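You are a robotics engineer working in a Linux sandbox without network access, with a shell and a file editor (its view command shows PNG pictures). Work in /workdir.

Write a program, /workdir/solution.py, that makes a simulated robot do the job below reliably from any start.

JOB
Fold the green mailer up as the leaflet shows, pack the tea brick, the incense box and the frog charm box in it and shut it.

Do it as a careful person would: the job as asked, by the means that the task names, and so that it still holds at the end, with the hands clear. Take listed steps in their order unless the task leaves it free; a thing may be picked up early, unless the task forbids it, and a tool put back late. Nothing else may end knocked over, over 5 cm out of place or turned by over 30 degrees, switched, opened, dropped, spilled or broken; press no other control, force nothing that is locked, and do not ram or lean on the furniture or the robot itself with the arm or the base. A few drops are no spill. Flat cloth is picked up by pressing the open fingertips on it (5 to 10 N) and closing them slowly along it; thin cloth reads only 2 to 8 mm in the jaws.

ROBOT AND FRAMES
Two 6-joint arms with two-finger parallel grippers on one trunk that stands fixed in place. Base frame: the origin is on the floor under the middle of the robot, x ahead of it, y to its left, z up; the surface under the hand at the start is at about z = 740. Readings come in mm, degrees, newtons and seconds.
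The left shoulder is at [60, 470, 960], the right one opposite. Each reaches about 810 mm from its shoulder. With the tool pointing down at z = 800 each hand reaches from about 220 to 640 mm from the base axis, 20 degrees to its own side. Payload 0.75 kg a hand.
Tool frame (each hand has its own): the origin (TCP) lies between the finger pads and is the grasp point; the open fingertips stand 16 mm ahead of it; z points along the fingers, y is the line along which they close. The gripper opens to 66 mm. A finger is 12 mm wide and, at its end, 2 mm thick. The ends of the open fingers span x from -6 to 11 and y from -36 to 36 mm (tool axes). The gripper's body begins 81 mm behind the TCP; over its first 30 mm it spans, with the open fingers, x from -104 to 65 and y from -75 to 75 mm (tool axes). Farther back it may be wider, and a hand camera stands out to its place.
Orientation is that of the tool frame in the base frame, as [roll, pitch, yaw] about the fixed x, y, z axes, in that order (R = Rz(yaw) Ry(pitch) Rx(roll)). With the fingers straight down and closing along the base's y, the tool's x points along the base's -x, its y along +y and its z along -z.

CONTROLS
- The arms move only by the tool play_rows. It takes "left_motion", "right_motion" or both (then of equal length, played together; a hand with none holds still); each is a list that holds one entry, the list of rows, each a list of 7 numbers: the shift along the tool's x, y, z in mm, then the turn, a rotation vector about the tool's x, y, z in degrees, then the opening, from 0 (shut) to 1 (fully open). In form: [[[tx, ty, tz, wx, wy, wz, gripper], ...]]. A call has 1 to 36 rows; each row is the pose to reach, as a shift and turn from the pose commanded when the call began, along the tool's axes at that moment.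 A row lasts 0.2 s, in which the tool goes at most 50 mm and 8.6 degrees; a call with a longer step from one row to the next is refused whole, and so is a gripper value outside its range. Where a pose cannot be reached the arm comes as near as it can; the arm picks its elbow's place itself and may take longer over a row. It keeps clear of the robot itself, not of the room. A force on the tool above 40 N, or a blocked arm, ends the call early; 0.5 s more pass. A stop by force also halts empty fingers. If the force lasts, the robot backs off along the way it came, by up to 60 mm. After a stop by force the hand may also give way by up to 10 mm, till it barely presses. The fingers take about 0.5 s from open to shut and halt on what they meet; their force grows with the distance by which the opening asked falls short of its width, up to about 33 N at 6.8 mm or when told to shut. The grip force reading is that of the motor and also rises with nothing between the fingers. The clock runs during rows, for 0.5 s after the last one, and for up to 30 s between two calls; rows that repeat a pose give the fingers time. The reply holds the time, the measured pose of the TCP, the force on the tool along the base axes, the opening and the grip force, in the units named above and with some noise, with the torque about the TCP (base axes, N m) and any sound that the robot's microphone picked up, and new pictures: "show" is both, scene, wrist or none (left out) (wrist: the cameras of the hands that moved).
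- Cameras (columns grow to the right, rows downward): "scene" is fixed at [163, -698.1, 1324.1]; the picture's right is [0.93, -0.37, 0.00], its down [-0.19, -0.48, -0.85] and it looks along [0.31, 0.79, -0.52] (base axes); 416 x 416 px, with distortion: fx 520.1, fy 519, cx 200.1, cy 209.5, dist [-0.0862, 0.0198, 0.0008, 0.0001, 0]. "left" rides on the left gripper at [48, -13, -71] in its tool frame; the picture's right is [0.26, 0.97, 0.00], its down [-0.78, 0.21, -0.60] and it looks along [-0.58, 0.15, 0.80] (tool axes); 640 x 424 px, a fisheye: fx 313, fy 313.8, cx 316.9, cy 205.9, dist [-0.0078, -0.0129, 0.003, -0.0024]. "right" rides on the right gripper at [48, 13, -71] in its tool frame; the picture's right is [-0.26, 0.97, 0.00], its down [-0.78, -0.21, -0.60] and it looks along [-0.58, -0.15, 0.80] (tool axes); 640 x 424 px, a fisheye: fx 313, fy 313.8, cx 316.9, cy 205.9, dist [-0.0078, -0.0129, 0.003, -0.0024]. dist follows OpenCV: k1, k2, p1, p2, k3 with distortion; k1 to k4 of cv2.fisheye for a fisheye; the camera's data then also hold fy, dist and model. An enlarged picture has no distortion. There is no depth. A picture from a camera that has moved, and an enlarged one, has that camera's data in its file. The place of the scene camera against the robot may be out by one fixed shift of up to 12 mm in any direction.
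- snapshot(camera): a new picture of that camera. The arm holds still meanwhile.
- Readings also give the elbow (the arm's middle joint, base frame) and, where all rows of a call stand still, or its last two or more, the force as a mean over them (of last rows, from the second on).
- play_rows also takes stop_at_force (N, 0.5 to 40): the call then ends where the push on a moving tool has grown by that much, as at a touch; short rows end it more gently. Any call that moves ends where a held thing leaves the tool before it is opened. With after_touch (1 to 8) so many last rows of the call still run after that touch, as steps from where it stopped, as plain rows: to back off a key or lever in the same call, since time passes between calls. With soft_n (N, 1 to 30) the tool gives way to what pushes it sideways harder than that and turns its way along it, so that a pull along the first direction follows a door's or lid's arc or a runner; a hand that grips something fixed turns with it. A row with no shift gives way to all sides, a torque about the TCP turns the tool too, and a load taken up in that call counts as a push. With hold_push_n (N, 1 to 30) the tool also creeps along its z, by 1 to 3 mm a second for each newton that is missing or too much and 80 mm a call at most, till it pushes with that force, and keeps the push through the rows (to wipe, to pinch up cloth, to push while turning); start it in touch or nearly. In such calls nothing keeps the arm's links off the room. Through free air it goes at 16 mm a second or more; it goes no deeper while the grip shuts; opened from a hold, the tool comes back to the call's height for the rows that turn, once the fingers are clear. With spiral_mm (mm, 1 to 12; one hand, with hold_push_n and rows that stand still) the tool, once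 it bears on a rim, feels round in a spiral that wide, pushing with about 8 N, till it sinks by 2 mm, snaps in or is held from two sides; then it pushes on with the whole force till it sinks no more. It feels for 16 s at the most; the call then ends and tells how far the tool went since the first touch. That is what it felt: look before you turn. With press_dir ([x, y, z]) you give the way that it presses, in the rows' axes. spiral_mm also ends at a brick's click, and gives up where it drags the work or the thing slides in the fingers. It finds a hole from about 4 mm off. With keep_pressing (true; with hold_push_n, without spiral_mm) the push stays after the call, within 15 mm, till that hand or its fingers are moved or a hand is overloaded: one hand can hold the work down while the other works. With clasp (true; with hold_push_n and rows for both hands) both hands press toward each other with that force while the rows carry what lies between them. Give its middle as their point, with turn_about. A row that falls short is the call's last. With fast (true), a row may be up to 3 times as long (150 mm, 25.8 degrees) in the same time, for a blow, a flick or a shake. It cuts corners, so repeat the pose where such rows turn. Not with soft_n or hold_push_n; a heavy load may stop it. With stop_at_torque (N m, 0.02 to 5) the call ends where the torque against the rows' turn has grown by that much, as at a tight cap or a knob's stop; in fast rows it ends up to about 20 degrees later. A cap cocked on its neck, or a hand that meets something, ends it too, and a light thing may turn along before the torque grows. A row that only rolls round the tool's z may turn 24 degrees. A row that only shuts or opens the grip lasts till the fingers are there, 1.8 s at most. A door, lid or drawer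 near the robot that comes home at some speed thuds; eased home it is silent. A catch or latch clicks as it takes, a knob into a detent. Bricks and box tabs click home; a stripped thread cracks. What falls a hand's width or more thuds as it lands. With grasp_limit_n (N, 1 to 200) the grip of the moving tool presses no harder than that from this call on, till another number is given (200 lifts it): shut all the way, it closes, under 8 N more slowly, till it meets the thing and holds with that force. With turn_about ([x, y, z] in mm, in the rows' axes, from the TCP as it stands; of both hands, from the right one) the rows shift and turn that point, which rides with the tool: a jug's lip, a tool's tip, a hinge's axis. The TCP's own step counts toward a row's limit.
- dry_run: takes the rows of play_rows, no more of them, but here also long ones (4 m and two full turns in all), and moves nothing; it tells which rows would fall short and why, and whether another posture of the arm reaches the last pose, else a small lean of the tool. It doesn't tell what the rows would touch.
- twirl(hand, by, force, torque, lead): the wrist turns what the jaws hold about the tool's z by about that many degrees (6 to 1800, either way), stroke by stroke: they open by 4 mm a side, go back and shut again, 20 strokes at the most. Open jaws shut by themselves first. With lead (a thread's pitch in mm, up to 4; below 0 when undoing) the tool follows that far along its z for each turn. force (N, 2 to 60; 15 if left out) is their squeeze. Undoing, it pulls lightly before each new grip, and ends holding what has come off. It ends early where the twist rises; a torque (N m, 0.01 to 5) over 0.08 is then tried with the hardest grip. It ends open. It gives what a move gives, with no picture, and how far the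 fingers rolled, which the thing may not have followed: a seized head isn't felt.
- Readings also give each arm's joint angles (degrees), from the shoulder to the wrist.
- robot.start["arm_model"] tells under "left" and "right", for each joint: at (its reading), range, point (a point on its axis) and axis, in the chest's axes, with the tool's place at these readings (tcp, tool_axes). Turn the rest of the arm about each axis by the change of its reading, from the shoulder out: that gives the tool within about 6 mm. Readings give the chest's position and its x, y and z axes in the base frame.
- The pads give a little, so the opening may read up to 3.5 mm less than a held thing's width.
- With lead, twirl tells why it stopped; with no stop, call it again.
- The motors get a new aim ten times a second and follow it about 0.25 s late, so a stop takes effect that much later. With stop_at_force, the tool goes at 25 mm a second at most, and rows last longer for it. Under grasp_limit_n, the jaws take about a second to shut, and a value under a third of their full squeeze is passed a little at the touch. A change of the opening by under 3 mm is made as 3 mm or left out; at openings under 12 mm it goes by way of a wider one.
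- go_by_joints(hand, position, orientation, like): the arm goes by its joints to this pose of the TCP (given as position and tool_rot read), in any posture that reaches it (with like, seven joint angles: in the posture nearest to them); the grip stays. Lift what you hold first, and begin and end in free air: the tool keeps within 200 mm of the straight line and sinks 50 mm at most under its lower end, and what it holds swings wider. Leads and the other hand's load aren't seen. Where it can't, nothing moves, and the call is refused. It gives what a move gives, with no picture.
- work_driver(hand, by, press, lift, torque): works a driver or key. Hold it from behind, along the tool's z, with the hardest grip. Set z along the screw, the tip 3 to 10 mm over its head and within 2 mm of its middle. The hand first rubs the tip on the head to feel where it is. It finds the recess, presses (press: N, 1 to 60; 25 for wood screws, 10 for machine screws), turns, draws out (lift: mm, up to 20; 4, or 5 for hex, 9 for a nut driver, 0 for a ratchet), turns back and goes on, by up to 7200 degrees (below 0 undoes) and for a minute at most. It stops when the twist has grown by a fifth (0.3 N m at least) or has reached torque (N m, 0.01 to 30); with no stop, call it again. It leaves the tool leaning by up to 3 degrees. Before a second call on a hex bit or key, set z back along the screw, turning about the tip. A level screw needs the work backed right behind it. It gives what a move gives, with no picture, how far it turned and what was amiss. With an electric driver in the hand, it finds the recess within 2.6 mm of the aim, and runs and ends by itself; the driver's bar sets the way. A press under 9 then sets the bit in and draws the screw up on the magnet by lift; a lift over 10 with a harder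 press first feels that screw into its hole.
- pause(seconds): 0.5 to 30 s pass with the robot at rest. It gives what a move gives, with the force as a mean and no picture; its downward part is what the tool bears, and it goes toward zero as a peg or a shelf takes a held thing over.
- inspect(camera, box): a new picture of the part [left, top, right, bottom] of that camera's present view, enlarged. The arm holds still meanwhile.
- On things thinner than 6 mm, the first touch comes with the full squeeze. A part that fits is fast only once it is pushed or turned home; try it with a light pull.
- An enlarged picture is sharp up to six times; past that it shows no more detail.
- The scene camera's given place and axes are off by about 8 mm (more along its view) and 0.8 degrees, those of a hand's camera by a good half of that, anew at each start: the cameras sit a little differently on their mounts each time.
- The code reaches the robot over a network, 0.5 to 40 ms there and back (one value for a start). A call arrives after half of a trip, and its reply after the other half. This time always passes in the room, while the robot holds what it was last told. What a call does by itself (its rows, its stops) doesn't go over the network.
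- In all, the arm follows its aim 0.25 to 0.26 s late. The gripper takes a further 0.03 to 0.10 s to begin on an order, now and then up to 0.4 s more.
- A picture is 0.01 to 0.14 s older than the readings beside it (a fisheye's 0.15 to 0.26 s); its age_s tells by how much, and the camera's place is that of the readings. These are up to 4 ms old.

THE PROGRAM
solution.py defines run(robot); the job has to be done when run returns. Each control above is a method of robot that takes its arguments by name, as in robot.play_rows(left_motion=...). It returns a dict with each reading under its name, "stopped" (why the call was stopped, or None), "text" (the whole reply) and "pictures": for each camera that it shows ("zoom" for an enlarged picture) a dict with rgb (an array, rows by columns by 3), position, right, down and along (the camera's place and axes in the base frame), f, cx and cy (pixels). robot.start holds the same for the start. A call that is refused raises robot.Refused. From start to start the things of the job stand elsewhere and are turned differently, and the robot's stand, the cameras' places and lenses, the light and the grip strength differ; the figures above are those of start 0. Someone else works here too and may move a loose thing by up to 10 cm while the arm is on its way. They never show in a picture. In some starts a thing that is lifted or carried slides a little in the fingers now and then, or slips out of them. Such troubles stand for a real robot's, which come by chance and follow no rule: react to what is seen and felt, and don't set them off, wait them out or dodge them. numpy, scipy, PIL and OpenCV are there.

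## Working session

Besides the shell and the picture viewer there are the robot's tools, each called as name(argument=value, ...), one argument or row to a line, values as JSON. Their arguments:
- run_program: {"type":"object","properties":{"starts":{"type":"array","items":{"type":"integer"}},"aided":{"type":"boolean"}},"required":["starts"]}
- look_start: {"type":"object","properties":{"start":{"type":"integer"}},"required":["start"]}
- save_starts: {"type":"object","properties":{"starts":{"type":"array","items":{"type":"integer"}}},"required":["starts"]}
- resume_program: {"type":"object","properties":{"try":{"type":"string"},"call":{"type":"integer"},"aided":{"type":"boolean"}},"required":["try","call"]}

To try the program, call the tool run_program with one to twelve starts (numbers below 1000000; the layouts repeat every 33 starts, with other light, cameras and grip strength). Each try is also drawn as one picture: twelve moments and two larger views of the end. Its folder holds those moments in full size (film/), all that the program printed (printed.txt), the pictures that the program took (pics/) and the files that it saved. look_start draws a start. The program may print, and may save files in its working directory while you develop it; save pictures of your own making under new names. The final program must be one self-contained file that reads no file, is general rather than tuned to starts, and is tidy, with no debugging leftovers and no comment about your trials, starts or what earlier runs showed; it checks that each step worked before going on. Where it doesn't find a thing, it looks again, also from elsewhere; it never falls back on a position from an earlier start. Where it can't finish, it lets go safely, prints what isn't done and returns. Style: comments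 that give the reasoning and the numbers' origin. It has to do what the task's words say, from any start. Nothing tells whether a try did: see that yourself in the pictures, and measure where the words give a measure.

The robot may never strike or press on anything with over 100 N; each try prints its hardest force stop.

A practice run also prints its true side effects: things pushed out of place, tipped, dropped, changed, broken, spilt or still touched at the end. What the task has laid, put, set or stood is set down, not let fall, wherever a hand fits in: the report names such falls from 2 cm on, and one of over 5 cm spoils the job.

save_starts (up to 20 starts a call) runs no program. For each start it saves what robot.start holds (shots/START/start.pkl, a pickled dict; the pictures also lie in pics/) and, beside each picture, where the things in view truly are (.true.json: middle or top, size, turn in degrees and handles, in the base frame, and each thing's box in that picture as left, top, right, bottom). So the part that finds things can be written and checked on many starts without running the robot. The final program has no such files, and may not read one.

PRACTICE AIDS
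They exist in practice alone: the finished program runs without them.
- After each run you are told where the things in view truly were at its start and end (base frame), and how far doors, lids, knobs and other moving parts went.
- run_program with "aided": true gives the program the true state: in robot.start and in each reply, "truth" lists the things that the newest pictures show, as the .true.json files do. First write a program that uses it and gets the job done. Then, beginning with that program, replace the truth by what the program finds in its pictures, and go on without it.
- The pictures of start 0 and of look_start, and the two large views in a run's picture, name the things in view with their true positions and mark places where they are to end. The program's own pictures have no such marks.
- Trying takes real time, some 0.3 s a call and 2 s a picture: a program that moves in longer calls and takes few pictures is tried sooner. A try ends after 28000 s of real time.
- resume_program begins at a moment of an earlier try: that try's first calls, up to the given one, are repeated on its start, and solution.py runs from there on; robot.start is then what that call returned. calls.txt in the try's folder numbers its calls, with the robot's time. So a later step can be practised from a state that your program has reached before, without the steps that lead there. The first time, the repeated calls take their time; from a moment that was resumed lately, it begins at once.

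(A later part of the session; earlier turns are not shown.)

```bash
cd /workdir; cat src/d_see.py; cat dev/relook.py
```

```text
# ---------------------------------------------------------------------------------------------------------------
# Seeing the mailer

def project(picture, points):
    """Pixels of points given in the base frame."""
    offset = np.atleast_2d(points) - picture['position']
    x, y, z = (offset @ picture[k] for k in ('right', 'down', 'along'))
    k = picture.get('dist')
    if picture.get('model') == 'fisheye':
        radius = np.hypot(x, y) + 1e-9
        angle = np.arctan2(radius, z)
        inner = np.minimum(angle, 1.3) ** 2  # the lens's polynomial means nothing outside the picture
        scale = angle * (1 + inner * (k[0] + inner * (k[1] + inner * (k[2] + inner * k[3])))) / radius
        u, v = x * scale, y * scale
    else:
        u, v = x / np.maximum(z, 1), y / np.maximum(z, 1)
        if k is not None:
            square = np.minimum(u * u + v * v, 1)
            scale = 1 + square * (k[0] + square * k[1])
            u, v = u * scale, v * scale
    return np.c_[picture['f'] * u + picture['cx'], picture.get('fy', picture['f']) * v + picture['cy']]


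def developed(picture):
    """The picture with more layers. The card's faces are green, and its cut edges are thin brown lines: `brown` is
    blind to grey and to that green. Brightness counts against the pale table, which fills much of any picture."""
    rgb = cv2.GaussianBlur(picture['rgb'].astype(np.float32), (0, 0), .7) + 6
    rgb /= np.percentile(rgb.mean(2), 85)
    green, bright, brown = 2 * rgb[..., 1] / (rgb[..., 0] + rgb[..., 2]) - 1, rgb.mean(2), rgb @ np.float32((.55, .45, -1))
    line = cv2.GaussianBlur(brown, (0, 0), .9) - cv2.GaussianBlur(brown, (0, 0), 3)
    line[cv2.dilate(cv2.morphologyEx(np.uint8(np.abs(brown) > .15), cv2.MORPH_OPEN, np.ones((6, 6))), np.ones((9, 9))) > 0] = 0
    # Votes for and against card being there. The dark hands and floor tell nothing, nor does print on the card.
    is_card = ((green > .25) & (bright > .12) & (brown < .15)) | (line > .02)
    _, patches, sizes, _ = cv2.connectedComponentsWithStats(np.uint8((bright > .48) & ~is_card), connectivity=4)
    votes = np.float32(is_card) - ((patches > 0) & (sizes[patches, cv2.CC_STAT_AREA] > 2500))
    votes, line_votes = (cv2.resize(layer, None, fx=.5, fy=.5) for layer in (votes, np.clip(line / .015 - 1, 0, 1)))
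    return dict(picture, colour=rgb, green=green, bright=bright, line=line, votes=votes, line_votes=line_votes,
                no_line=np.float32(cv2.dilate(line_votes, np.ones((5, 5))) < .1))


def sample(layer, pixels, outside=-1.):
    pixels = pixels.astype(np.float32)
    rows = pixels.reshape(-1, 1, 2) if pixels.ndim == 2 else pixels
    found = cv2.remap(layer, rows[..., 0], rows[..., 1], cv2.INTER_LINEAR, borderValue=outside)
    return found.reshape(pixels.shape[:-1])


def shifted(picture, change):
    spin = turn(change[3:])
    return dict(picture, position=picture['position'] + change[:3],
                **{k: spin @ picture[k] for k in ('right', 'down', 'along')})


def search_blank(pictures, cell=4):
    """The flat blank's rough place: the best match of its shape with the green seen on the table."""
    x, y = np.meshgrid(np.arange(-200, 960, cell), np.arange(-640, 640, cell), indexing='ij')
    ground = np.stack([x, y, np.full(x.shape, TABLE + CARD)], -1).reshape(-1, 3)
    votes = np.zeros(x.shape, np.float32)
    for picture in pictures:
        pixels = project(picture, ground).reshape(*x.shape, 2)
        votes += sample(picture['votes'], pixels / 2, 0)
    votes = np.clip(votes / 2, -1, 1)
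    half, best = 320 // cell, (-1e9,)
    for yaw in range(-180, 180, 3):
        shape = np.zeros((2 * half + 1,) * 2, np.float32)
        for panel in PANELS.values():
            cv2.fillPoly(shape, [np.int32((panel[3] @ rz(yaw).T)[:, 1::-1] / cell + half + .5)], 1)
        shape = 2 * shape - cv2.dilate(shape, np.ones((13, 13)))
        _, score, _, (column, row) = cv2.minMaxLoc(cv2.matchTemplate(votes, shape, cv2.TM_CCORR) / np.abs(shape).sum())
        best = max(best, (score, x[row + half, 0], y[0, column + half], yaw))
    return Mailer(*map(float, best[1:])), best[0]


def edge_samples(spacing=4):
    """Points along all the panels' edges on the flat blank: the panel's number, the point, the edge's direction."""
    found = []
    for number, (_, _, _, outline) in enumerate(PANELS.values()):
        for a, b in zip(outline, np.roll(outline, -1, 0)):
            length = norm(b - a)
            found += [(number, a + s * (b - a) / length, (b - a) / length)
                      for s in np.linspace(.5, length - .5, int(length / spacing) + 2)]
    return map(np.array, zip(*found))


def panel_map():
    """The flat blank drawn with two cells to the mm, each holding the number of its panel or -1."""
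    cells = np.full((1200, 1200), -1, np.int16)
    for number, (_, _, _, outline) in enumerate(PANELS.values()):
        cv2.fillPoly(cells, [np.int32(16 * (outline[:, 1::-1] + 300))], number, shift=3)
    return cells


def panel_at(points):
    cells = np.clip(2 * points[..., :2] + 600.5, 0, 1199).astype(int)
    return PANEL_MAP[cells[..., 0], cells[..., 1]]


PANEL_MAP = panel_map()
EDGE_PANELS, EDGE_POINTS, EDGE_WAYS = edge_samples()
EDGE_OUTWARD = np.cross(EDGE_WAYS, UP)
EDGE_IS_CUT = panel_at(EDGE_POINTS + EDGE_OUTWARD) < 0
EDGE_STARTS = np.flatnonzero(np.diff(EDGE_PANELS)) + 1


class Sight:
    """How a given mailer would look in a picture."""

    def __init__(self, picture, mailer):
        self.picture, placed = picture, mailer.placements()
        self.axes, self.shifts = (np.array([placed[name][k] for name in PANELS]) for k in (0, 1))

    def pixels(self, panels, flat):
        return project(self.picture, np.einsum('nij,nj->ni', self.axes[panels], flat) + self.shifts[panels])

    def drawn(self, outlines, scale):
        mask = np.zeros((np.array(self.picture['green'].shape) * scale).astype(int), np.float32)
        for outline in outlines:
            for corners in np.split(np.int32(((outline + .5) * scale - .5) * 8), EDGE_STARTS):
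                cv2.fillPoly(mask, [corners], 1, shift=3)
        return mask

    def cut_edges(self):
        """The samples of cut edges that face the camera and are not behind a panel."""
        eyes = np.einsum('pji,pj->pi', self.axes, self.picture['position'] - self.shifts)
        rays = eyes[EDGE_PANELS] - EDGE_POINTS
        facing = np.flatnonzero(EDGE_IS_CUT & ((rays * EDGE_OUTWARD).sum(1) > .4 * np.linalg.norm(rays, axis=1)))
        panels = EDGE_PANELS[facing]
        rays = -np.einsum('nij,nj->ni', self.axes[panels], rays[facing]) @ self.axes
        share = (CARD / 2 - eyes[:, 2:]) / (rays[..., 2] + 1e-9)
        hit = panel_at(eyes[:, None] + share[..., None] * rays) == np.arange(len(PANELS))[:, None]
        return facing[~(hit & (share > 0) & (share < .99)).any(0)]

    def silhouette(self):
        return self.drawn([self.pixels(EDGE_PANELS, EDGE_POINTS)], .5)

    def agreement(self):
        """About the number of pixels that speak for this mailer, less those against it."""
        at, picture = self.pixels(EDGE_PANELS, EDGE_POINTS), self.picture
        lines = np.zeros_like(picture['line_votes'])
        cells = np.int32(at[self.cut_edges()] / 2)
        cells = cells[((cells >= 0) & (cells < lines.shape[::-1])).all(1)]
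        lines[cells[:, 1], cells[:, 0]] = 1
        return 4 * (np.vdot(self.drawn([at], .5), picture['votes']) - np.vdot(lines, picture['no_line'])
                    + 2 * np.vdot(cv2.dilate(lines, np.ones((5, 5))), picture['line_votes']))

    def misfit(self):
        """The number of pixels that are table well within the model, or card that goes on well beyond it."""
        mask, votes = self.silhouette(), self.picture['votes']
        _, patches = cv2.connectedComponents(cv2.morphologyEx(np.uint8(votes > .5), cv2.MORPH_OPEN, np.ones((3, 3))))
        card = np.isin(patches, patches[(mask > 0) & (patches > 0)])
        wrong = (cv2.erode(mask, np.ones((3, 3))) > 0) & (votes < -.5) | (cv2.dilate(mask, np.ones((3, 3))) == 0) & card
        return 4 * int(cv2.morphologyEx(np.uint8(wrong), cv2.MORPH_OPEN, np.ones((3, 3))).sum())

    def other_green(self):
        """The parts of the picture with green that is not the mailer's, such as the leaflet's."""
        green = np.uint8((self.picture['votes'] > .5) & (cv2.dilate(self.silhouette(), np.ones((7, 7))) == 0))
        return cv2.dilate(cv2.morphologyEx(green, cv2.MORPH_OPEN, np.ones((3, 3))), np.ones((11, 11))) > 0

    def matches(self, span):
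        """Pairs points of the model's edges with the nearest edge in the picture, within `span` pixels across it.
        Gives panels, points on the flat blank, the pixels found and the edges' normals."""
        at = self.pixels(EDGE_PANELS, EDGE_POINTS)
        across = (self.pixels(EDGE_PANELS, EDGE_POINTS + EDGE_WAYS) - at)[:, ::-1] * (1, -1)
        across /= np.linalg.norm(across, axis=1)[:, None] + 1e-9
        faces = [EDGE_POINTS + side * CARD / 2 * UP for side in (1, -1)]
        outlines = [self.pixels(EDGE_PANELS, face) for face in faces]
        mask, walk, found = self.drawn([at, *outlines], 1), np.arange(-span - 3, span + 3.1, .5), []

        def add(chosen, flat, pixels, normals, strength_along):
            if len(chosen):
                strength = strength_along(pixels[chosen, None] + normals[chosen, None] * walk[:, None])
                a, b, c = strength[:, :-2], strength[:, 1:-1], strength[:, 2:]
                peaks = (b > a) & (b >= c) & (b > 1) & (b > .4 * strength.max(1)[:, None])
                where = walk[7:-7] + .25 * (a - c) / np.minimum(a + c - 2 * b, -1e-9)
                nearest = where[np.arange(len(chosen)), np.where(peaks, np.abs(where), 1e9).argmin(1)]
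                chosen, nearest = chosen[peaks.any(1)], nearest[peaks.any(1)]
                found.append((EDGE_PANELS[chosen], flat[chosen], pixels[chosen] + normals[chosen] * nearest[:, None], normals[chosen]))

        def step(line):
            """From card, green or brown, up to something paler that is not green."""
            green, bright, brown = (sample(self.picture[layer], line, 0) for layer in ('green', 'bright', 'line'))
            fits = ((green[:, :-12] > .25) | (brown[:, 3:-9] > .02)) & (green[:, 12:] < .15) & (bright[:, 12:] > .3)
            return fits * (bright[:, 8:-4] - bright[:, 4:-8]) / .06

        for (face, outline), way in itertools.product(zip(faces, outlines), (across, -across)):
            around = sample(mask, outline[:, None] + way[:, None] * vec(-2, 1.6, 4, 7)[:, None])
            add(np.flatnonzero((around[:, 0] > .5) & (np.abs(around[:, 1:]).max(1) < .25)), face, outline, way, step)
        add(self.cut_edges(), EDGE_POINTS, at, across, lambda line: sample(self.picture['line'], line, 0)[:, 6:-6] / .015)
        return [np.concatenate(parts) for parts in zip(*found)] or [np.zeros(0, int), np.zeros((0, 3)), *np.zeros((2, 0, 2))]

    def misses(self, matches):
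        panels, flat, found, normals = matches
        return ((self.pixels(panels, flat) - found) * normals).sum(1)


def robust_fit(misses, first, span):
    return least_squares(misses, first, loss='soft_l1' if span > 8 else 'cauchy', f_scale=max(.7, span / 6))


def fit_camera(picture, mailer, spans):
    """The shift and turn of the camera that lay the model on the blank, or None if nothing does."""
    change = np.zeros(6)
    for span in spans:
        matches = Sight(shifted(picture, change), mailer).matches(span)
        if len(matches[0]) < 80:
            return None
        fit = robust_fit(lambda c: np.r_[Sight(shifted(picture, c), mailer).misses(matches), c[:3] / 30, c[3:] / 8],
                         change, span)
        change = fit.x
    return change if np.median(np.abs(fit.fun)) < .4 else None


def fit_arms(views, mailer):
    """Finds the arms' errors and the blank's place from views (arm, joints, picture); returns the place and how
    many views of the worse arm agree with it."""
    arms = list({arm.name: arm for arm, _, _ in views}.values())
    # How large each error may be: the wrist sags most, and the foot is tied loosely since only the gap between
    # the two arms matters.
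    spread = np.tile([.5, .5, .5, 1.5, 3, .5, 8, 3, 2, 3, 3, 3, .5, .5, .5], len(arms))
    for spans in ((40, 25, 15, 8, 5, 3), (20, 10, 5, 3, 3)):
        changes = [fit_camera(arm.camera(picture, q), mailer, spans) for arm, q, picture in views]
        fitted = [(arm, q, picture, shifted(arm.camera(picture, q), change))
                  for (arm, q, picture), change in zip(views, changes) if change is not None]

        def misses(values):
            errors = dict(zip(arms, values[3:].reshape(-1, 15)))
            spin, origin = rz(values[2] - mailer.yaw), vec(*values[:2], TABLE)
            found = []
            for arm, q, picture, seen in fitted:
                camera = arm.camera(picture, q, errors[arm])
                found += [camera['position'] - origin - spin @ (seen['position'] - mailer.origin),
                          120 * sum(np.cross(spin @ seen[k], camera[k]) for k in ('right', 'down', 'along'))]
            return np.r_[np.ravel(found), values[3:] / spread]

        first = np.r_[mailer.x, mailer.y, mailer.yaw, np.ravel([arm.errors for arm in arms])]
        fit = least_squares(misses, first, loss='soft_l1')
        for arm, errors in zip(arms, fit.x[3:].reshape(-1, 15)):
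            arm.errors = errors
        mailer = Mailer(*fit.x[:3])
    agree = np.abs(fit.fun[:6 * len(fitted)]).reshape(-1, 6).max(1) < 4
    return mailer, min(sum(ok and view[0] is arm for ok, view in zip(agree, fitted)) for arm in arms)


def search_mailer(mailer, ranges, merit):
    """The mailer of most merit, found by changing one thing at a time: each crease through its range, alone or with
    the next one bent back by as much, and then the place."""
    def tried(best, changes):
        options = [best[1].changed(change) for change in changes]
        return max([best, *((merit(option), option) for option in options)], key=lambda option: option[0])

    best = merit(mailer), mailer
    for _ in range(3):
        before = best[0]
        for name, (low, high) in ranges.items():
            folds, angles = best[1].folds, np.arange(low, high, 5.)
            best = tried(best, [{name: a} for a in angles] + [
                {name: a, other: np.clip(folds[other] + folds[name] - a, *ranges[other])}
                for a in angles for other in FURTHER_CREASES.get(name, ()) if other in ranges])
        for step in (24, 12, 6, 3):
            was = None
            while was is not best:
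                was, best = best, tried(best, ({key: best[1].value(key) + way * step * unit} for way in (1, -1)
                                               for key, unit in (('x', 1), ('y', 1), ('yaw', .4))))
        if best[0] < before + 100:
            break
    return best[1]


def fit_mailer(pictures, mailer, spreads):
    """Lays the mailer's edges on those in the pictures. Each crease is held to its angle by its spread, and each
    camera to its place by what the calibration leaves: some 0.7 mm and 0.15 degrees."""
    spreads = {'x': 10, 'y': 10, 'yaw': 4, **spreads}
    first = np.r_[[mailer.value(key) for key in spreads], np.zeros(6 * len(pictures))]
    weights = 3 / np.r_[list(spreads.values()), np.tile([.7] * 3 + [.15] * 3, len(pictures))]

    def sights(values):
        moved = mailer.changed(dict(zip(spreads, values)))
        return [Sight(shifted(picture, change), moved) for picture, change in zip(pictures, values[len(spreads):].reshape(-1, 6))]

    values = first
    for span in (12, 8, 5, 3):
        matches = [sight.matches(span) for sight in sights(values)]
        for _ in range(2):
            def misses(v):
                return np.concatenate([sight.misses(pairs) for sight, pairs in zip(sights(v), matches)])
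            now = misses(values)
            slopes = np.array([(misses(values + step) - now) / .01 for step in .01 * np.eye(len(values))]).T
            trust = 1 / (1 + (now / (span / 3)) ** 2)
            values = values - np.linalg.solve(slopes.T * trust @ slopes + np.diag(weights ** 2),
                                              slopes.T @ (trust * now) + weights ** 2 * (values - first))
    return mailer.changed({key: np.clip(value, *fold_range(key)) if key in CREASES else value for key, value in zip(spreads, values)})


def track_mailer(pictures, guesses, creases):
    """The mailer in the pictures, and its misfit with them. A step has left it near one of the guesses, most likely
    the first. Only if none of that fits are the creases searched that they all agree on, and the table around."""
    worked = {name: fold_range(name) for name in creases if len({guess.folds[name] for guess in guesses}) > 1}
    others = {name: np.clip(guesses[0].folds[name] + vec(-45, 45), *fold_range(name)) for name in creases}

    def surprise(mailer, guess):
        off = {name: abs(mailer.folds[name] - guess.folds[name]) for name in CREASES}
        return 60 * (guess is not guesses[0]) + norm(mailer.origin - guess.origin) + sum(
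            min(3 * angle, 90) if name in worked else min(8 * angle, 200) for name, angle in off.items())

    def merit(mailer):
        return sum(Sight(picture, mailer).agreement() for picture in pictures) - min(surprise(mailer, guess) for guess in guesses)

    def elsewhere(mailer):
        shifts = itertools.product(range(-120, 121, 30), range(-120, 121, 30), range(-40, 41, 20))
        return max((Mailer(mailer.x + x, mailer.y + y, mailer.yaw + yaw, mailer.folds) for x, y, yaw in shifts), key=merit)

    starts = guesses
    for ranges in (worked, {**others, **worked}):
        mailer = max((search_mailer(start, ranges, merit) for start in starts), key=merit)
        mailer = fit_mailer(pictures, mailer, {name: 12 if name in worked or mailer.folds[name] != guesses[0].folds[name] else 3
                                               for name in creases})
        # A model that lies on nothing at all has no misfit, but the real mailer fills thousands of pixels.
        misfit = max(2000 - merit(mailer), *(Sight(picture, mailer).misfit() for picture in pictures))
        if misfit < 80:
            break
        starts = [mailer, elsewhere(guesses[0])] if misfit > 500 else [mailer]
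    return mailer, misfit


def lid_by_print(pictures, mailer):
    """A lid that is nearly shut lies within the box's outline, so its edges tell little. Its print tells more: seen
    from two sides, it falls on the same spots only at the right angle. Gives how alike they are there, and the angle."""
    x, y = np.mgrid[LID + 8:TUCK - 8, -70:70]

    def likeness(angle):
        axes, shift = mailer.changed({'lid': angle}).placements()['lid']
        points = np.c_[x.ravel(), y.ravel(), np.zeros(x.size)] @ axes.T + shift
        faces = [sample(picture['bright'], project(picture, points).reshape(*x.shape, 2)) for picture in pictures]
        return np.corrcoef([(face - cv2.GaussianBlur(face, (0, 0), 10)).ravel() for face in faces])[0, 1]
    return max((likeness(angle), angle) for angle in range(45, 97))


def hue_layer(picture, hue):
    """From 0 to 1, how much each pixel has of the hue, against the table. Ratios of colours hold in shadow too."""
    table = np.median(picture['colour'][np.abs(picture['bright'] - .9) < .15], axis=0)
    red, green, blue = np.moveaxis(np.log(picture['colour'] / table), 2, 0)
    amount, none, full = {'red': (np.minimum(red - green, red - blue) - np.maximum(green - blue - .3, 0), .12, .65),
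                          'green': (np.minimum(green - red, green - blue), 0, .3),
                          'purple': (np.minimum(blue - green, 3 * (red - green)), .08, .28),
                          'yellow': (np.minimum(red - blue, green - blue) - 2 * np.maximum(green - red - .15, 0), .3, .85)}[hue]
    return np.clip((amount - none) / (full - none), 0, 1)


def find_item(picture, item, around, reach):
    """The best match of the item's top with the picture, coarse to fine, within `reach` of a point on the surface that
    it lies on. Gives its worth (1 is perfect, 0 no better than bare table), place and yaw."""
    layers, at, yaw = {hue: hue_layer(picture, hue) for hue in item.hues if hue}, vec(*around), 0
    for cell, reach, turns in ((3, reach, range(0, 360, 12)), (1, 6, range(-8, 9, 2)), (.5, 1.5, np.arange(-1.5, 2, .5))):
        def soft(layer):
            return cv2.GaussianBlur(np.float32(layer), (0, 0), max(1.5 / cell, .8))
        half, shift, best = int(50 / cell), int(reach / cell), (-1e9,)
        x, y = cell * np.mgrid[-half - shift:half + shift + 1, -half - shift:half + shift + 1]
        pixels = project(picture, at + np.c_[x.ravel(), y.ravel(), np.full(x.size, item.size[2])]).reshape(*x.shape, 2)
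        seen = {hue: soft(sample(layer, pixels, 0)) for hue, layer in layers.items()}
        x, y = (grid[shift:-shift, shift:-shift] for grid in (x, y))
        for angle in yaw + vec(*turns):
            worth = 0
            for hue, (look, counts) in item.looks(x * cos(angle) + y * sin(angle), y * cos(angle) - x * sin(angle)).items():
                look = soft(look) * counts
                worth += (2 * cv2.matchTemplate(seen[hue], look, cv2.TM_CCORR)
                          - cv2.matchTemplate(seen[hue] ** 2, np.float32(counts), cv2.TM_CCORR)) / np.vdot(look, look)
            _, top, _, (column, row) = cv2.minMaxLoc(worth / len(seen))
            best = max(best, (top, row - shift, column - shift, angle))
        at, yaw = at + cell * vec(*best[1:3], 0), best[3]
    return best[0], at, yaw
# relook.py run_start n... : repeats logged looks offline ('all' for every one, printing only odd ones)
exec(open('/workdir/dev/ds.py').read())
d=sys.argv[1]; L=pickle.load(open(f'/workdir/runs/{d}/log.pkl','rb'))
class R: start=L[0] if 'arm_model' in L[0] else pickle.load(open('/workdir/shots/14/start.pkl','rb'))
b=Job(R); low=1e9; ims=[]
for i,e in enumerate(L):
    k=e.get('look')
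    if not k or not(sys.argv[2]=='all' or str(e['n']) in sys.argv[2:]): continue
    pics=[]
    for j,x in enumerate([x for x in L[:i+1] if x['control']=='snapshot'][::-1][:k['n']+k['extra']]):
        (name,p),=x['pictures'].items(); a=b.arms[1 if name=='left' else -1]; a.__dict__.update(x['arm'][a.sign]); p=a.camera(developed(p),a.q)
        if j<k['n']:
            c,og=k['watch'][a.sign]; p=shifted(p,c); p['votes'][og&(p['votes']>0)]=0
        pics.append(p)
    if sys.argv[2]=='all':
        ag=sum(Sight(p,Mailer(*k['est'])).agreement() for p in pics); low=min(low,ag)
        if ag<6000: print(e['n'],round(ag),k['n'],k['misfit'])
        continue
    t=time.time(); m,mis=track_mailer(pics,[Mailer(*g) for g in k['guesses']],k['creases'])
    print(e['n'],'est',fm((m.x,m.y,m.yaw)),'was',fm(k['est'][:3]),'true',fm(k.get('true',[0]*3)[:3]),'mis',mis,'cpu %.1f'%(time.time()-t),*[f'{short(c)}={m.folds[c]:.0f}' for c in k['creases']])
    ims+=[wire(p,m) for p in pics]
if ims: sheet(ims,2,640)
else: print('lowest',low)
```

```bash
cd /workdir; OMP_NUM_THREADS=1 python3 dev/relook.py 114_start64 733; python3 - <<'E'
import pickle
L=pickle.load(open('/workdir/runs/114_start64/log.pkl','rb'))
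for e in L:
    if e['n']==733: 
        for g in e['look']['guesses']: print([round(x) for x in g[:3]],{k:round(v) for k,v in g[3].items() if k in e['look']['creases']})
E
```

```text
733 est 336 -7 0 was 336 -7 0 true 335 -7 1 mis 1244 cpu 4.9 front=90 back=68 lid=46 tuck=104 W+=96 W-=92
[400, -6, 2] {'front': 89, 'back': 90, 'lid': 90, 'tuck': 90, ('wing', 1): 96, ('wing', -1): 92}
```

```bash
cd /workdir/src; export OMP_NUM_THREADS=1; (V=0 L=1,6 python3 dry.py t1.py > ../tmp/o1 & V=0 L=18,20 python3 dry.py t1.py > ../tmp/o2; wait); grep -h -E "layout|TROUBLE" ../tmp/o1 ../tmp/o2; ./mk.sh t1.py; cp -r ../src ../dev/src_115
```

```text
layout 1  ok cpu 41 sim 1624 calls 481
layout 6  ok cpu 47 sim 1614 calls 484
layout 18  ok cpu 40 sim 1584 calls 473
layout 20  ok cpu 46 sim 1634 calls 483
```

run_program(
  starts=[67,69,72,73,75,77,79,81,84,86],
  aided=true,
)

```text
start 67: the program ran to its end; ended at 2148 s after 739 calls; force stops 0; side effects: none; picture: runs/115_start67/film.png
truly, at the start (base frame, mm): green mailer middle [355.0, 115.0, 741.0], turned -117.0 degrees; tea brick middle [559.0, 344.0, 748.0], turned 152.0 degrees; green mailer inside top [358.0, 113.0, 743.0], turned -117.0 degrees; incense box middle [499.0, -146.0, 748.0], turned -55.0 degrees; frog charm box middle [588.0, -175.0, 748.0], turned -116.0 degrees; green mailer left inner wall middle [442.0, 289.0, 741.0], turned to -0.0 degrees (shut 90.0, open 0.0); green mailer left wall top middle [426.0, 257.0, 741.0], turned to -0.0 degrees (shut 90.0, open 0.0); green mailer left outer wall middle [410.0, 224.0, 741.0], turned to -0.0 degrees (shut 90.0, open 0.0); green mailer left front ear middle [329.0, 248.0, 741.0], turned to -0.0 degrees (shut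 90.0, open 0.0); green mailer left back ear middle [477.0, 174.0, 741.0], turned to 0.0 degrees (shut 90.0, open 0.0); green mailer right inner wall middle [267.0, -59.0, 741.0], turned to -0.0 degrees (shut 90.0, open 0.0); green mailer left lid wing middle [549.0, 131.0, 741.0], turned to 0.0 degrees (shut 90.0, open 0.0); green mailer right wall top middle [284.0, -27.0, 741.0], turned to -0.0 degrees (shut 90.0, open 0.0); green mailer right outer wall middle [300.0, 6.0, 741.0], turned to -0.0 degrees (shut 90.0, open 0.0); green mailer right back ear middle [380.0, -18.0, 741.0], turned to 0.0 degrees (shut 90.0, open 0.0); green mailer front wall middle [280.0, 153.0, 741.0], turned to 0.0 degrees (shut 90.0, open 0.0)
truly, at the end (base frame, mm): green mailer left wall top middle [391.0, 87.0, 809.0], turned to 88.2 degrees (shut 90.0, open 0.0); green mailer right wall top middle [391.0, -84.0, 808.0], turned to 91.3 degrees (shut 90.0, open 0.0); green mailer left outer wall middle [391.0, 90.0, 775.0], turned to 89.6 degrees (shut 90.0, open 0.0); green mailer right outer wall middle [391.0, -87.0, 775.0], turned to 89.6 degrees (shut 90.0, open 0.0); green mailer left lid wing middle [393.0, 77.0, 782.0], turned to 93.3 degrees (shut 90.0, open 0.0); green mailer right lid wing middle [393.0, -74.0, 782.0], turned to 94.0 degrees (shut 90.0, open 0.0); green mailer left inner wall middle [391.0, 83.0, 776.0], turned to 91.2 degrees (shut 90.0, open 0.0); green mailer right inner wall middle [391.0, -80.0, 776.0], turned to 88.1 degrees (shut 90.0, open 0.0); green mailer lid middle [391.0, 1.0, 806.0], turned to 91.5 degrees (shut 90.0, open 0.0); small yellow cup middle [360.0, -400.0, 759.0], turned -90.0 degrees; small teal cup middle [450.0, -400.0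, 759.0], turned -90.0 degrees; green mailer front wall middle [340.0, 1.0, 775.0], turned to 89.2 degrees (shut 90.0, open 0.0); green mailer tuck flap middle [343.0, 1.0, 774.0], turned to 88.1 degrees (shut 90.0, open 0.0); green mailer back wall middle [441.0, 2.0, 775.0], turned to 91.1 degrees (shut 90.0, open 0.0); small white cup middle [540.0, -400.0, 759.0], turned -90.0 degrees; stepped side middle [475.0, -490.0, 811.0], turned -90.0 degrees
truly, parts that move: green mailer left inner wall turns from 90 (shut) to 0 (open) degrees: -0 at the start, -0 to 112.3 on the way, 91.2 at the end; green mailer left wall top turns from 90 (shut) to 0 (open) degrees: -0 at the start, -0.4 to 99 on the way, 88.2 at the end; green mailer left outer wall turns from 90 (shut) to 0 (open) degrees: -0 at the start, -0.3 to 90.4 on the way, 89.6 at the end; green mailer left front ear turns from 90 (shut) to 0 (open) degrees: -0 at the start, -25.5 to 172 on the way, 89.4 at the end; green mailer left back ear turns from 90 (shut) to 0 (open) degrees: 0 at the start, -30.4 to 171.4 on the way, 89.4 at the end; green mailer right inner wall turns from 90 (shut) to 0 (open) degrees: -0 at the start, -0 to 111.9 on the way, 88.1 at the end; green mailer left lid wing turns from 90 (shut) to 0 (open) degrees: 0 at the start, 0 to 172 on the way, 93.3 at the end; green mailer right wall top turns from 90 (shut) to 0 (open) degrees: -0 at the start, -0.4 to 95 on the way, 91.3 at the end
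END 739 2147.8

start 69: the program ran to its end; ended at 2116 s after 732 calls; force stops 0; side effects: none; picture: runs/115_start69/film.png
truly, at the start (base frame, mm): green mailer middle [342.0, 55.0, 741.0], turned -109.0 degrees; tea brick middle [579.0, 199.0, 748.0], turned -59.0 degrees; green mailer inside top [346.0, 54.0, 743.0], turned -109.0 degrees; incense box middle [560.0, -176.0, 748.0], turned -109.0 degrees; frog charm box middle [450.0, -203.0, 748.0], turned 82.0 degrees; green mailer front wall middle [263.0, 83.0, 741.0], turned to 0.0 degrees (shut 90.0, open 0.0); green mailer right inner wall middle [277.0, -128.0, 741.0], turned to -0.0 degrees (shut 90.0, open 0.0); green mailer right wall top middle [289.0, -94.0, 741.0], turned to -0.0 degrees (shut 90.0, open 0.0); green mailer left front ear middle [299.0, 184.0, 741.0], turned to -0.0 degrees (shut 90.0, open 0.0); green mailer right outer wall middle [301.0, -60.0, 741.0], turned to -0.0 degrees (shut 90.0, open 0.0); green mailer right front ear middle [228.0, -18.0, 741.0], turned to -0.0 degrees (shut 90.0, open 0.0); green mailer left outer wall middle [382.0, 171.0, 741.0], turned to -0.0 degrees (shut 90.0, open 0.0); green mailer right back ear middle [384.0, -73.0, 741.0], turned to 0.0 degrees (shut 90.0, open 0.0); green mailer left wall top middle [394.0, 205.0, 741.0], turned to -0.0 degrees (shut 90.0, open 0.0); green mailer back wall middle [421.0, 28.0, 741.0], turned to -0.0 degrees (shut 90.0, open 0.0); green mailer left inner wall middle [406.0, 239.0, 741.0], turned to -0.0 degrees (shut 90.0, open 0.0)
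truly, at the end (base frame, mm): green mailer left wall top middle [408.0, 89.0, 808.0], turned to 94.5 degrees (shut 90.0, open 0.0); green mailer right wall top middle [406.0, -81.0, 808.0], turned to 94.9 degrees (shut 90.0, open 0.0); green mailer right outer wall middle [406.0, -85.0, 775.0], turned to 89.6 degrees (shut 90.0, open 0.0); green mailer left outer wall middle [408.0, 92.0, 775.0], turned to 89.6 degrees (shut 90.0, open 0.0); green mailer right lid wing middle [409.0, -71.0, 782.0], turned to 93.9 degrees (shut 90.0, open 0.0); green mailer left lid wing middle [410.0, 79.0, 782.0], turned to 93.7 degrees (shut 90.0, open 0.0); green mailer right inner wall middle [407.0, -78.0, 775.0], turned to 84.5 degrees (shut 90.0, open 0.0); green mailer left inner wall middle [408.0, 85.0, 775.0], turned to 84.9 degrees (shut 90.0, open 0.0); green mailer lid middle [408.0, 4.0, 806.0], turned to 91.5 degrees (shut 90.0, open 0.0); green mailer front wall middle [356.0, 4.0, 775.0], turned to 89.2 degrees (shut 90.0, open 0.0); green mailer tuck flap middle [359.0, 4.0, 774.0], turned to 88.1 degrees (shut 90.0, open 0.0); green mailer back wall middle [457.0, 3.0, 775.0], turned to 91.1 degrees (shut 90.0, open 0.0); white mug lid middle [345.0, 490.0, 755.0], turned -90.0 degrees; small yellow cup middle [360.0, -500.0, 759.0], turned -90.0 degrees; small teal cup middle [450.0, -500.0, 759.0], turned -90.0 degrees; small white cup middle [540.0, -500.0, 759.0], turned -90.0 degrees
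truly, parts that move: green mailer front wall turns from 90 (shut) to 0 (open) degrees: 0 at the start, 0 to 149.4 on the way, 89.2 at the end; green mailer right inner wall turns from 90 (shut) to 0 (open) degrees: -0 at the start, -0 to 111.9 on the way, 84.5 at the end; green mailer right wall top turns from 90 (shut) to 0 (open) degrees: -0 at the start, -0.3 to 109.8 on the way, 94.9 at the end; green mailer left front ear turns from 90 (shut) to 0 (open) degrees: -0 at the start, -29.4 to 171.6 on the way, 89.5 at the end; green mailer right outer wall turns from 90 (shut) to 0 (open) degrees: -0 at the start, -0 to 90.4 on the way, 89.6 at the end; green mailer right front ear turns from 90 (shut) to 0 (open) degrees: -0 at the start, -29.4 to 172 on the way, 89.4 at the end; green mailer left outer wall turns from 90 (shut) to 0 (open) degrees: -0 at the start, -0 to 90.6 on the way, 89.6 at the end; green mailer right back ear turns from 90 (shut) to 0 (open) degrees: 0 at the start, -30.3 to 168.9 on the way, 89.5 at the end
END 732 2116.2

start 72: the program ran to its end; ended at 2062 s after 705 calls; force stops 0; side effects: none; picture: runs/115_start72/film.png
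truly, at the start (base frame, mm): green mailer middle [260.0, 7.0, 741.0], turned -93.0 degrees; tea brick middle [424.0, 247.0, 748.0], turned -97.0 degrees; green mailer inside top [264.0, 6.0, 743.0], turned -93.0 degrees; incense box middle [340.0, -283.0, 748.0], turned -109.0 degrees; frog charm box middle [465.0, -219.0, 748.0], turned 24.0 degrees; green mailer left outer wall middle [267.0, 128.0, 741.0], turned to -0.0 degrees (shut 90.0, open 0.0); green mailer left back ear middle [348.0, 108.0, 741.0], turned to 0.0 degrees (shut 90.0, open 0.0); green mailer back wall middle [344.0, 1.0, 741.0], turned to -0.0 degrees (shut 90.0, open 0.0); green mailer left wall top middle [269.0, 165.0, 741.0], turned to -0.0 degrees (shut 90.0, open 0.0); green mailer right lid wing middle [419.0, -105.0, 741.0], turned to 0.0 degrees (shut 90.0, open 0.0); green mailer left front ear middle [184.0, 118.0, 741.0], turned to -0.0 degrees (shut 90.0, open 0.0); green mailer front wall middle [176.0, 12.0, 741.0], turned to 0.0 degrees (shut 90.0, open 0.0); green mailer right back ear middle [336.0, -105.0, 741.0], turned to 0.0 degrees (shut 90.0, open 0.0); green mailer left inner wall middle [271.0, 201.0, 741.0], turned to -0.0 degrees (shut 90.0, open 0.0); green mailer left lid wing middle [431.0, 98.0, 741.0], turned to 0.0 degrees (shut 90.0, open 0.0); green mailer right inner wall middle [248.0, -188.0, 741.0], turned to -0.0 degrees (shut 90.0, open 0.0)
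truly, at the end (base frame, mm): green mailer right wall top middle [403.0, -89.0, 808.0], turned to 91.9 degrees (shut 90.0, open 0.0); green mailer left wall top middle [408.0, 82.0, 808.0], turned to 94.9 degrees (shut 90.0, open 0.0); green mailer right outer wall middle [403.0, -92.0, 775.0], turned to 89.6 degrees (shut 90.0, open 0.0); green mailer right lid wing middle [405.0, -80.0, 782.0], turned to 91.8 degrees (shut 90.0, open 0.0); green mailer right inner wall middle [403.0, -85.0, 776.0], turned to 87.5 degrees (shut 90.0, open 0.0); green mailer left outer wall middle [408.0, 85.0, 775.0], turned to 89.6 degrees (shut 90.0, open 0.0); green mailer left lid wing middle [409.0, 73.0, 782.0], turned to 91.6 degrees (shut 90.0, open 0.0); green mailer left inner wall middle [408.0, 78.0, 775.0], turned to 84.5 degrees (shut 90.0, open 0.0); green mailer lid middle [406.0, -3.0, 806.0], turned to 91.5 degrees (shut 90.0, open 0.0); green mailer front wall middle [354.0, -2.0, 775.0], turned to 89.2 degrees (shut 90.0, open 0.0); green mailer tuck flap middle [358.0, -2.0, 774.0], turned to 88.1 degrees (shut 90.0, open 0.0); green mailer back wall middle [455.0, -5.0, 775.0], turned to 91.1 degrees (shut 90.0, open 0.0); small teal cup middle [400.0, -450.0, 759.0], turned -90.0 degrees; small yellow cup middle [310.0, -450.0, 759.0], turned -90.0 degrees; small white cup middle [490.0, -450.0, 759.0], turned -90.0 degrees; stepped side middle [425.0, -540.0, 811.0], turned -90.0 degrees
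truly, parts that move: green mailer left outer wall turns from 90 (shut) to 0 (open) degrees: -0 at the start, -1.3 to 90.5 on the way, 89.6 at the end; green mailer left back ear turns from 90 (shut) to 0 (open) degrees: 0 at the start, -30.1 to 169.6 on the way, 89.5 at the end; green mailer back wall turns from 90 (shut) to 0 (open) degrees: -0 at the start, -0 to 149.5 on the way, 91.1 at the end; green mailer left wall top turns from 90 (shut) to 0 (open) degrees: -0 at the start, -0.7 to 110 on the way, 94.9 at the end; green mailer right lid wing turns from 90 (shut) to 0 (open) degrees: 0 at the start, -0.8 to 167.9 on the way, 91.8 at the end; green mailer left front ear turns from 90 (shut) to 0 (open) degrees: -0 at the start, -27.9 to 172 on the way, 89.4 at the end; green mailer front wall turns from 90 (shut) to 0 (open) degrees: 0 at the start, 0 to 149.2 on the way, 89.2 at the end; green mailer right back ear turns from 90 (shut) to 0 (open) degrees: 0 at the start, -30.1 to 169.7 on the way, 89.5 at the end
END 705 2061.9

start 73: the program ran to its end; ended at 2058 s after 696 calls; force stops 0; side effects: none; picture: runs/115_start73/film.png
truly, at the start (base frame, mm): green mailer middle [317.0, 63.0, 741.0], turned -125.0 degrees; tea brick middle [414.0, 347.0, 748.0], turned -149.0 degrees; green mailer inside top [320.0, 61.0, 743.0], turned -125.0 degrees; incense box middle [614.0, -191.0, 748.0], turned 3.0 degrees; frog charm box middle [319.0, -303.0, 748.0], turned 161.0 degrees; green mailer left outer wall middle [387.0, 163.0, 741.0], turned to -0.0 degrees (shut 90.0, open 0.0); green mailer left front ear middle [311.0, 198.0, 741.0], turned to -0.0 degrees (shut 90.0, open 0.0); green mailer front wall middle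 [248.0, 111.0, 741.0], turned to 0.0 degrees (shut 90.0, open 0.0); green mailer left wall top middle [408.0, 193.0, 741.0], turned to -0.0 degrees (shut 90.0, open 0.0); green mailer left back ear middle [446.0, 103.0, 741.0], turned to 0.0 degrees (shut 90.0, open 0.0); green mailer back wall middle [386.0, 14.0, 741.0], turned to -0.0 degrees (shut 90.0, open 0.0); green mailer left inner wall middle [429.0, 222.0, 741.0], turned to -0.0 degrees (shut 90.0, open 0.0); green mailer right front ear middle [188.0, 23.0, 741.0], turned to -0.0 degrees (shut 90.0, open 0.0); green mailer right outer wall middle [247.0, -37.0, 741.0], turned to -0.0 degrees (shut 90.0, open 0.0); green mailer left lid wing middle [511.0, 51.0, 741.0], turned to 0.0 degrees (shut 90.0, open 0.0); green mailer lid middle [453.0, -33.0, 741.0], turned to -0.0 degrees (shut 90.0, open 0.0)
truly, at the end (base frame, mm): green mailer right wall top middle [401.0, -92.0, 808.0], turned to 94.8 degrees (shut 90.0, open 0.0); green mailer left wall top middle [408.0, 78.0, 808.0], turned to 94.8 degrees (shut 90.0, open 0.0); green mailer right outer wall middle [401.0, -96.0, 775.0], turned to 89.6 degrees (shut 90.0, open 0.0); green mailer right lid wing middle [403.0, -84.0, 782.0], turned to 91.5 degrees (shut 90.0, open 0.0); green mailer right inner wall middle [401.0, -89.0, 775.0], turned to 84.5 degrees (shut 90.0, open 0.0); green mailer left outer wall middle [408.0, 81.0, 775.0], turned to 89.6 degrees (shut 90.0, open 0.0); green mailer left lid wing middle [410.0, 69.0, 782.0], turned to 90.7 degrees (shut 90.0, open 0.0); green mailer left inner wall middle [408.0, 74.0, 775.0], turned to 84.6 degrees (shut 90.0, open 0.0); green mailer lid middle [405.0, -7.0, 806.0], turned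 to 91.5 degrees (shut 90.0, open 0.0); green mailer front wall middle [354.0, -5.0, 775.0], turned to 89.2 degrees (shut 90.0, open 0.0); green mailer tuck flap middle [357.0, -5.0, 774.0], turned to 88.1 degrees (shut 90.0, open 0.0); green mailer back wall middle [454.0, -9.0, 775.0], turned to 91.1 degrees (shut 90.0, open 0.0); small yellow cup middle [360.0, -450.0, 759.0], turned -90.0 degrees; small teal cup middle [450.0, -450.0, 759.0], turned -90.0 degrees; small white cup middle [540.0, -450.0, 759.0], turned -90.0 degrees; white mug lid middle [345.0, 540.0, 755.0], turned -90.0 degrees
truly, parts that move: green mailer left outer wall turns from 90 (shut) to 0 (open) degrees: -0 at the start, -0 to 90.4 on the way, 89.6 at the end; green mailer left front ear turns from 90 (shut) to 0 (open) degrees: -0 at the start, -28.8 to 171.7 on the way, 89.4 at the end; green mailer front wall turns from 90 (shut) to 0 (open) degrees: 0 at the start, 0 to 149.4 on the way, 89.2 at the end; green mailer left wall top turns from 90 (shut) to 0 (open) degrees: -0 at the start, -0.3 to 99.1 on the way, 94.8 at the end; green mailer left back ear turns from 90 (shut) to 0 (open) degrees: 0 at the start, -32 to 172 on the way, 89.5 at the end; green mailer back wall turns from 90 (shut) to 0 (open) degrees: -0 at the start, -0 to 150 on the way, 91.1 at the end; green mailer left inner wall turns from 90 (shut) to 0 (open) degrees: -0 at the start, -0 to 114.1 on the way, 84.6 at the end; green mailer right front ear turns from 90 (shut) to 0 (open) degrees: -0 at the start, -28.8 to 172 on the way, 89.4 at the end
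END 696 2057.9

start 75: the program ran to its end; ended at 2189 s after 762 calls; force stops 0; side effects: none; picture: runs/115_start75/film.png
truly, at the start (base frame, mm): green mailer middle [341.0, -35.0, 741.0], turned -89.0 degrees; tea brick middle [485.0, 315.0, 748.0], turned 140.0 degrees; green mailer inside top [345.0, -35.0, 743.0], turned -89.0 degrees; incense box middle [612.0, -179.0, 748.0], turned 156.0 degrees; frog charm box middle [458.0, -210.0, 748.0], turned -148.0 degrees; green mailer left outer wall middle [338.0, 87.0, 741.0], turned to -0.0 degrees (shut 90.0, open 0.0); green mailer left wall top middle [337.0, 124.0, 741.0], turned to -0.0 degrees (shut 90.0, open 0.0); green mailer left inner wall middle [336.0, 160.0, 741.0], turned to -0.0 degrees (shut 90.0, open 0.0); green mailer left back ear middle [421.0, 74.0, 741.0], turned to 0.0 degrees (shut 90.0, open 0.0); green mailer left front ear middle [256.0, 70.0, 741.0], turned to -0.0 degrees (shut 90.0, open 0.0); green mailer right inner wall middle [346.0, -230.0, 741.0], turned to -0.0 degrees (shut 90.0, open 0.0); green mailer right wall top middle [345.0, -194.0, 741.0], turned to -0.0 degrees (shut 90.0, open 0.0); green mailer back wall middle [425.0, -33.0, 741.0], turned to -0.0 degrees (shut 90.0, open 0.0); green mailer front wall middle [257.0, -37.0, 741.0], turned to -0.0 degrees (shut 90.0, open 0.0); green mailer right outer wall middle [344.0, -157.0, 741.0], turned to -0.0 degrees (shut 90.0, open 0.0); green mailer left lid wing middle [504.0, 71.0, 741.0], turned to 0.0 degrees (shut 90.0, open 0.0)
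truly, at the end (base frame, mm): green mailer left wall top middle [403.0, 89.0, 808.0], turned to 94.8 degrees (shut 90.0, open 0.0); green mailer right wall top middle [400.0, -82.0, 808.0], turned to 94.8 degrees (shut 90.0, open 0.0); green mailer left outer wall middle [403.0, 92.0, 775.0], turned to 89.6 degrees (shut 90.0, open 0.0); green mailer right outer wall middle [400.0, -85.0, 775.0], turned to 89.6 degrees (shut 90.0, open 0.0); green mailer left lid wing middle [404.0, 79.0, 782.0], turned to 94.0 degrees (shut 90.0, open 0.0); green mailer right lid wing middle [402.0, -74.0, 782.0], turned to 89.1 degrees (shut 90.0, open 0.0); green mailer left inner wall middle [403.0, 85.0, 775.0], turned to 84.5 degrees (shut 90.0, open 0.0); green mailer right inner wall middle [400.0, -78.0, 775.0], turned to 84.6 degrees (shut 90.0, open 0.0); green mailer lid middle [402.0, 4.0, 806.0], turned to 91.5 degrees (shut 90.0, open 0.0); green mailer front wall middle [350.0, 4.0, 775.0], turned to 89.2 degrees (shut 90.0, open 0.0); green mailer tuck flap middle [353.0, 4.0, 774.0], turned to 88.1 degrees (shut 90.0, open 0.0); green mailer back wall middle [451.0, 3.0, 775.0], turned to 91.1 degrees (shut 90.0, open 0.0); small yellow cup middle [410.0, -450.0, 759.0], turned -90.0 degrees; small teal cup middle [500.0, -450.0, 759.0], turned -90.0 degrees; small white cup middle [590.0, -450.0, 759.0], turned -90.0 degrees; white mug lid middle [395.0, 540.0, 755.0], turned -90.0 degrees
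truly, parts that move: green mailer left outer wall turns from 90 (shut) to 0 (open) degrees: -0 at the start, -3.3 to 90.4 on the way, 89.6 at the end; green mailer left wall top turns from 90 (shut) to 0 (open) degrees: -0 at the start, -0.3 to 104.2 on the way, 94.8 at the end; green mailer left inner wall turns from 90 (shut) to 0 (open) degrees: -0 at the start, -0 to 112.2 on the way, 84.5 at the end; green mailer left back ear turns from 90 (shut) to 0 (open) degrees: 0 at the start, -27.8 to 172 on the way, 89.5 at the end; green mailer left front ear turns from 90 (shut) to 0 (open) degrees: -0 at the start, -28.4 to 172 on the way, 89.4 at the end; green mailer right inner wall turns from 90 (shut) to 0 (open) degrees: -0 at the start, -0 to 114.6 on the way, 84.6 at the end; green mailer right wall top turns from 90 (shut) to 0 (open) degrees: -0 at the start, -0.5 to 105.1 on the way, 94.8 at the end; green mailer back wall turns from 90 (shut) to 0 (open) degrees: -0 at the start, -0 to 148.6 on the way, 91.1 at the end
END 762 2188.6

start 77: the program ran to its end; ended at 2220 s after 770 calls; force stops 0; side effects: none; picture: runs/115_start77/film.png
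truly, at the start (base frame, mm): green mailer middle [301.0, -23.0, 741.0], turned -68.0 degrees; tea brick middle [598.0, 186.0, 748.0], turned -117.0 degrees; green mailer inside top [305.0, -22.0, 743.0], turned -68.0 degrees; incense box middle [498.0, -149.0, 748.0], turned 130.0 degrees; frog charm box middle [533.0, -333.0, 748.0], turned -91.0 degrees; green mailer left back ear middle [338.0, 107.0, 741.0], turned to 0.0 degrees (shut 90.0, open 0.0); green mailer back wall middle [379.0, 8.0, 741.0], turned to -0.0 degrees (shut 90.0, open 0.0); green mailer left outer wall middle [256.0, 90.0, 741.0], turned to -0.0 degrees (shut 90.0, open 0.0); green mailer left lid wing middle [417.0, 133.0, 741.0], turned to 0.0 degrees (shut 90.0, open 0.0); green mailer lid middle [456.0, 39.0, 741.0], turned to -0.0 degrees (shut 90.0, open 0.0); green mailer left wall top middle [242.0, 125.0, 741.0], turned to -0.0 degrees (shut 90.0, open 0.0); green mailer left inner wall middle [229.0, 158.0, 741.0], turned to -0.0 degrees (shut 90.0, open 0.0); green mailer right inner wall middle [373.0, -204.0, 741.0], turned to -0.0 degrees (shut 90.0, open 0.0); green mailer left front ear middle [185.0, 46.0, 741.0], turned to -0.0 degrees (shut 90.0, open 0.0); green mailer right wall top middle [360.0, -171.0, 741.0], turned to -0.0 degrees (shut 90.0, open 0.0); green mailer front wall middle [223.0, -54.0, 741.0], turned to 0.0 degrees (shut 90.0, open 0.0)
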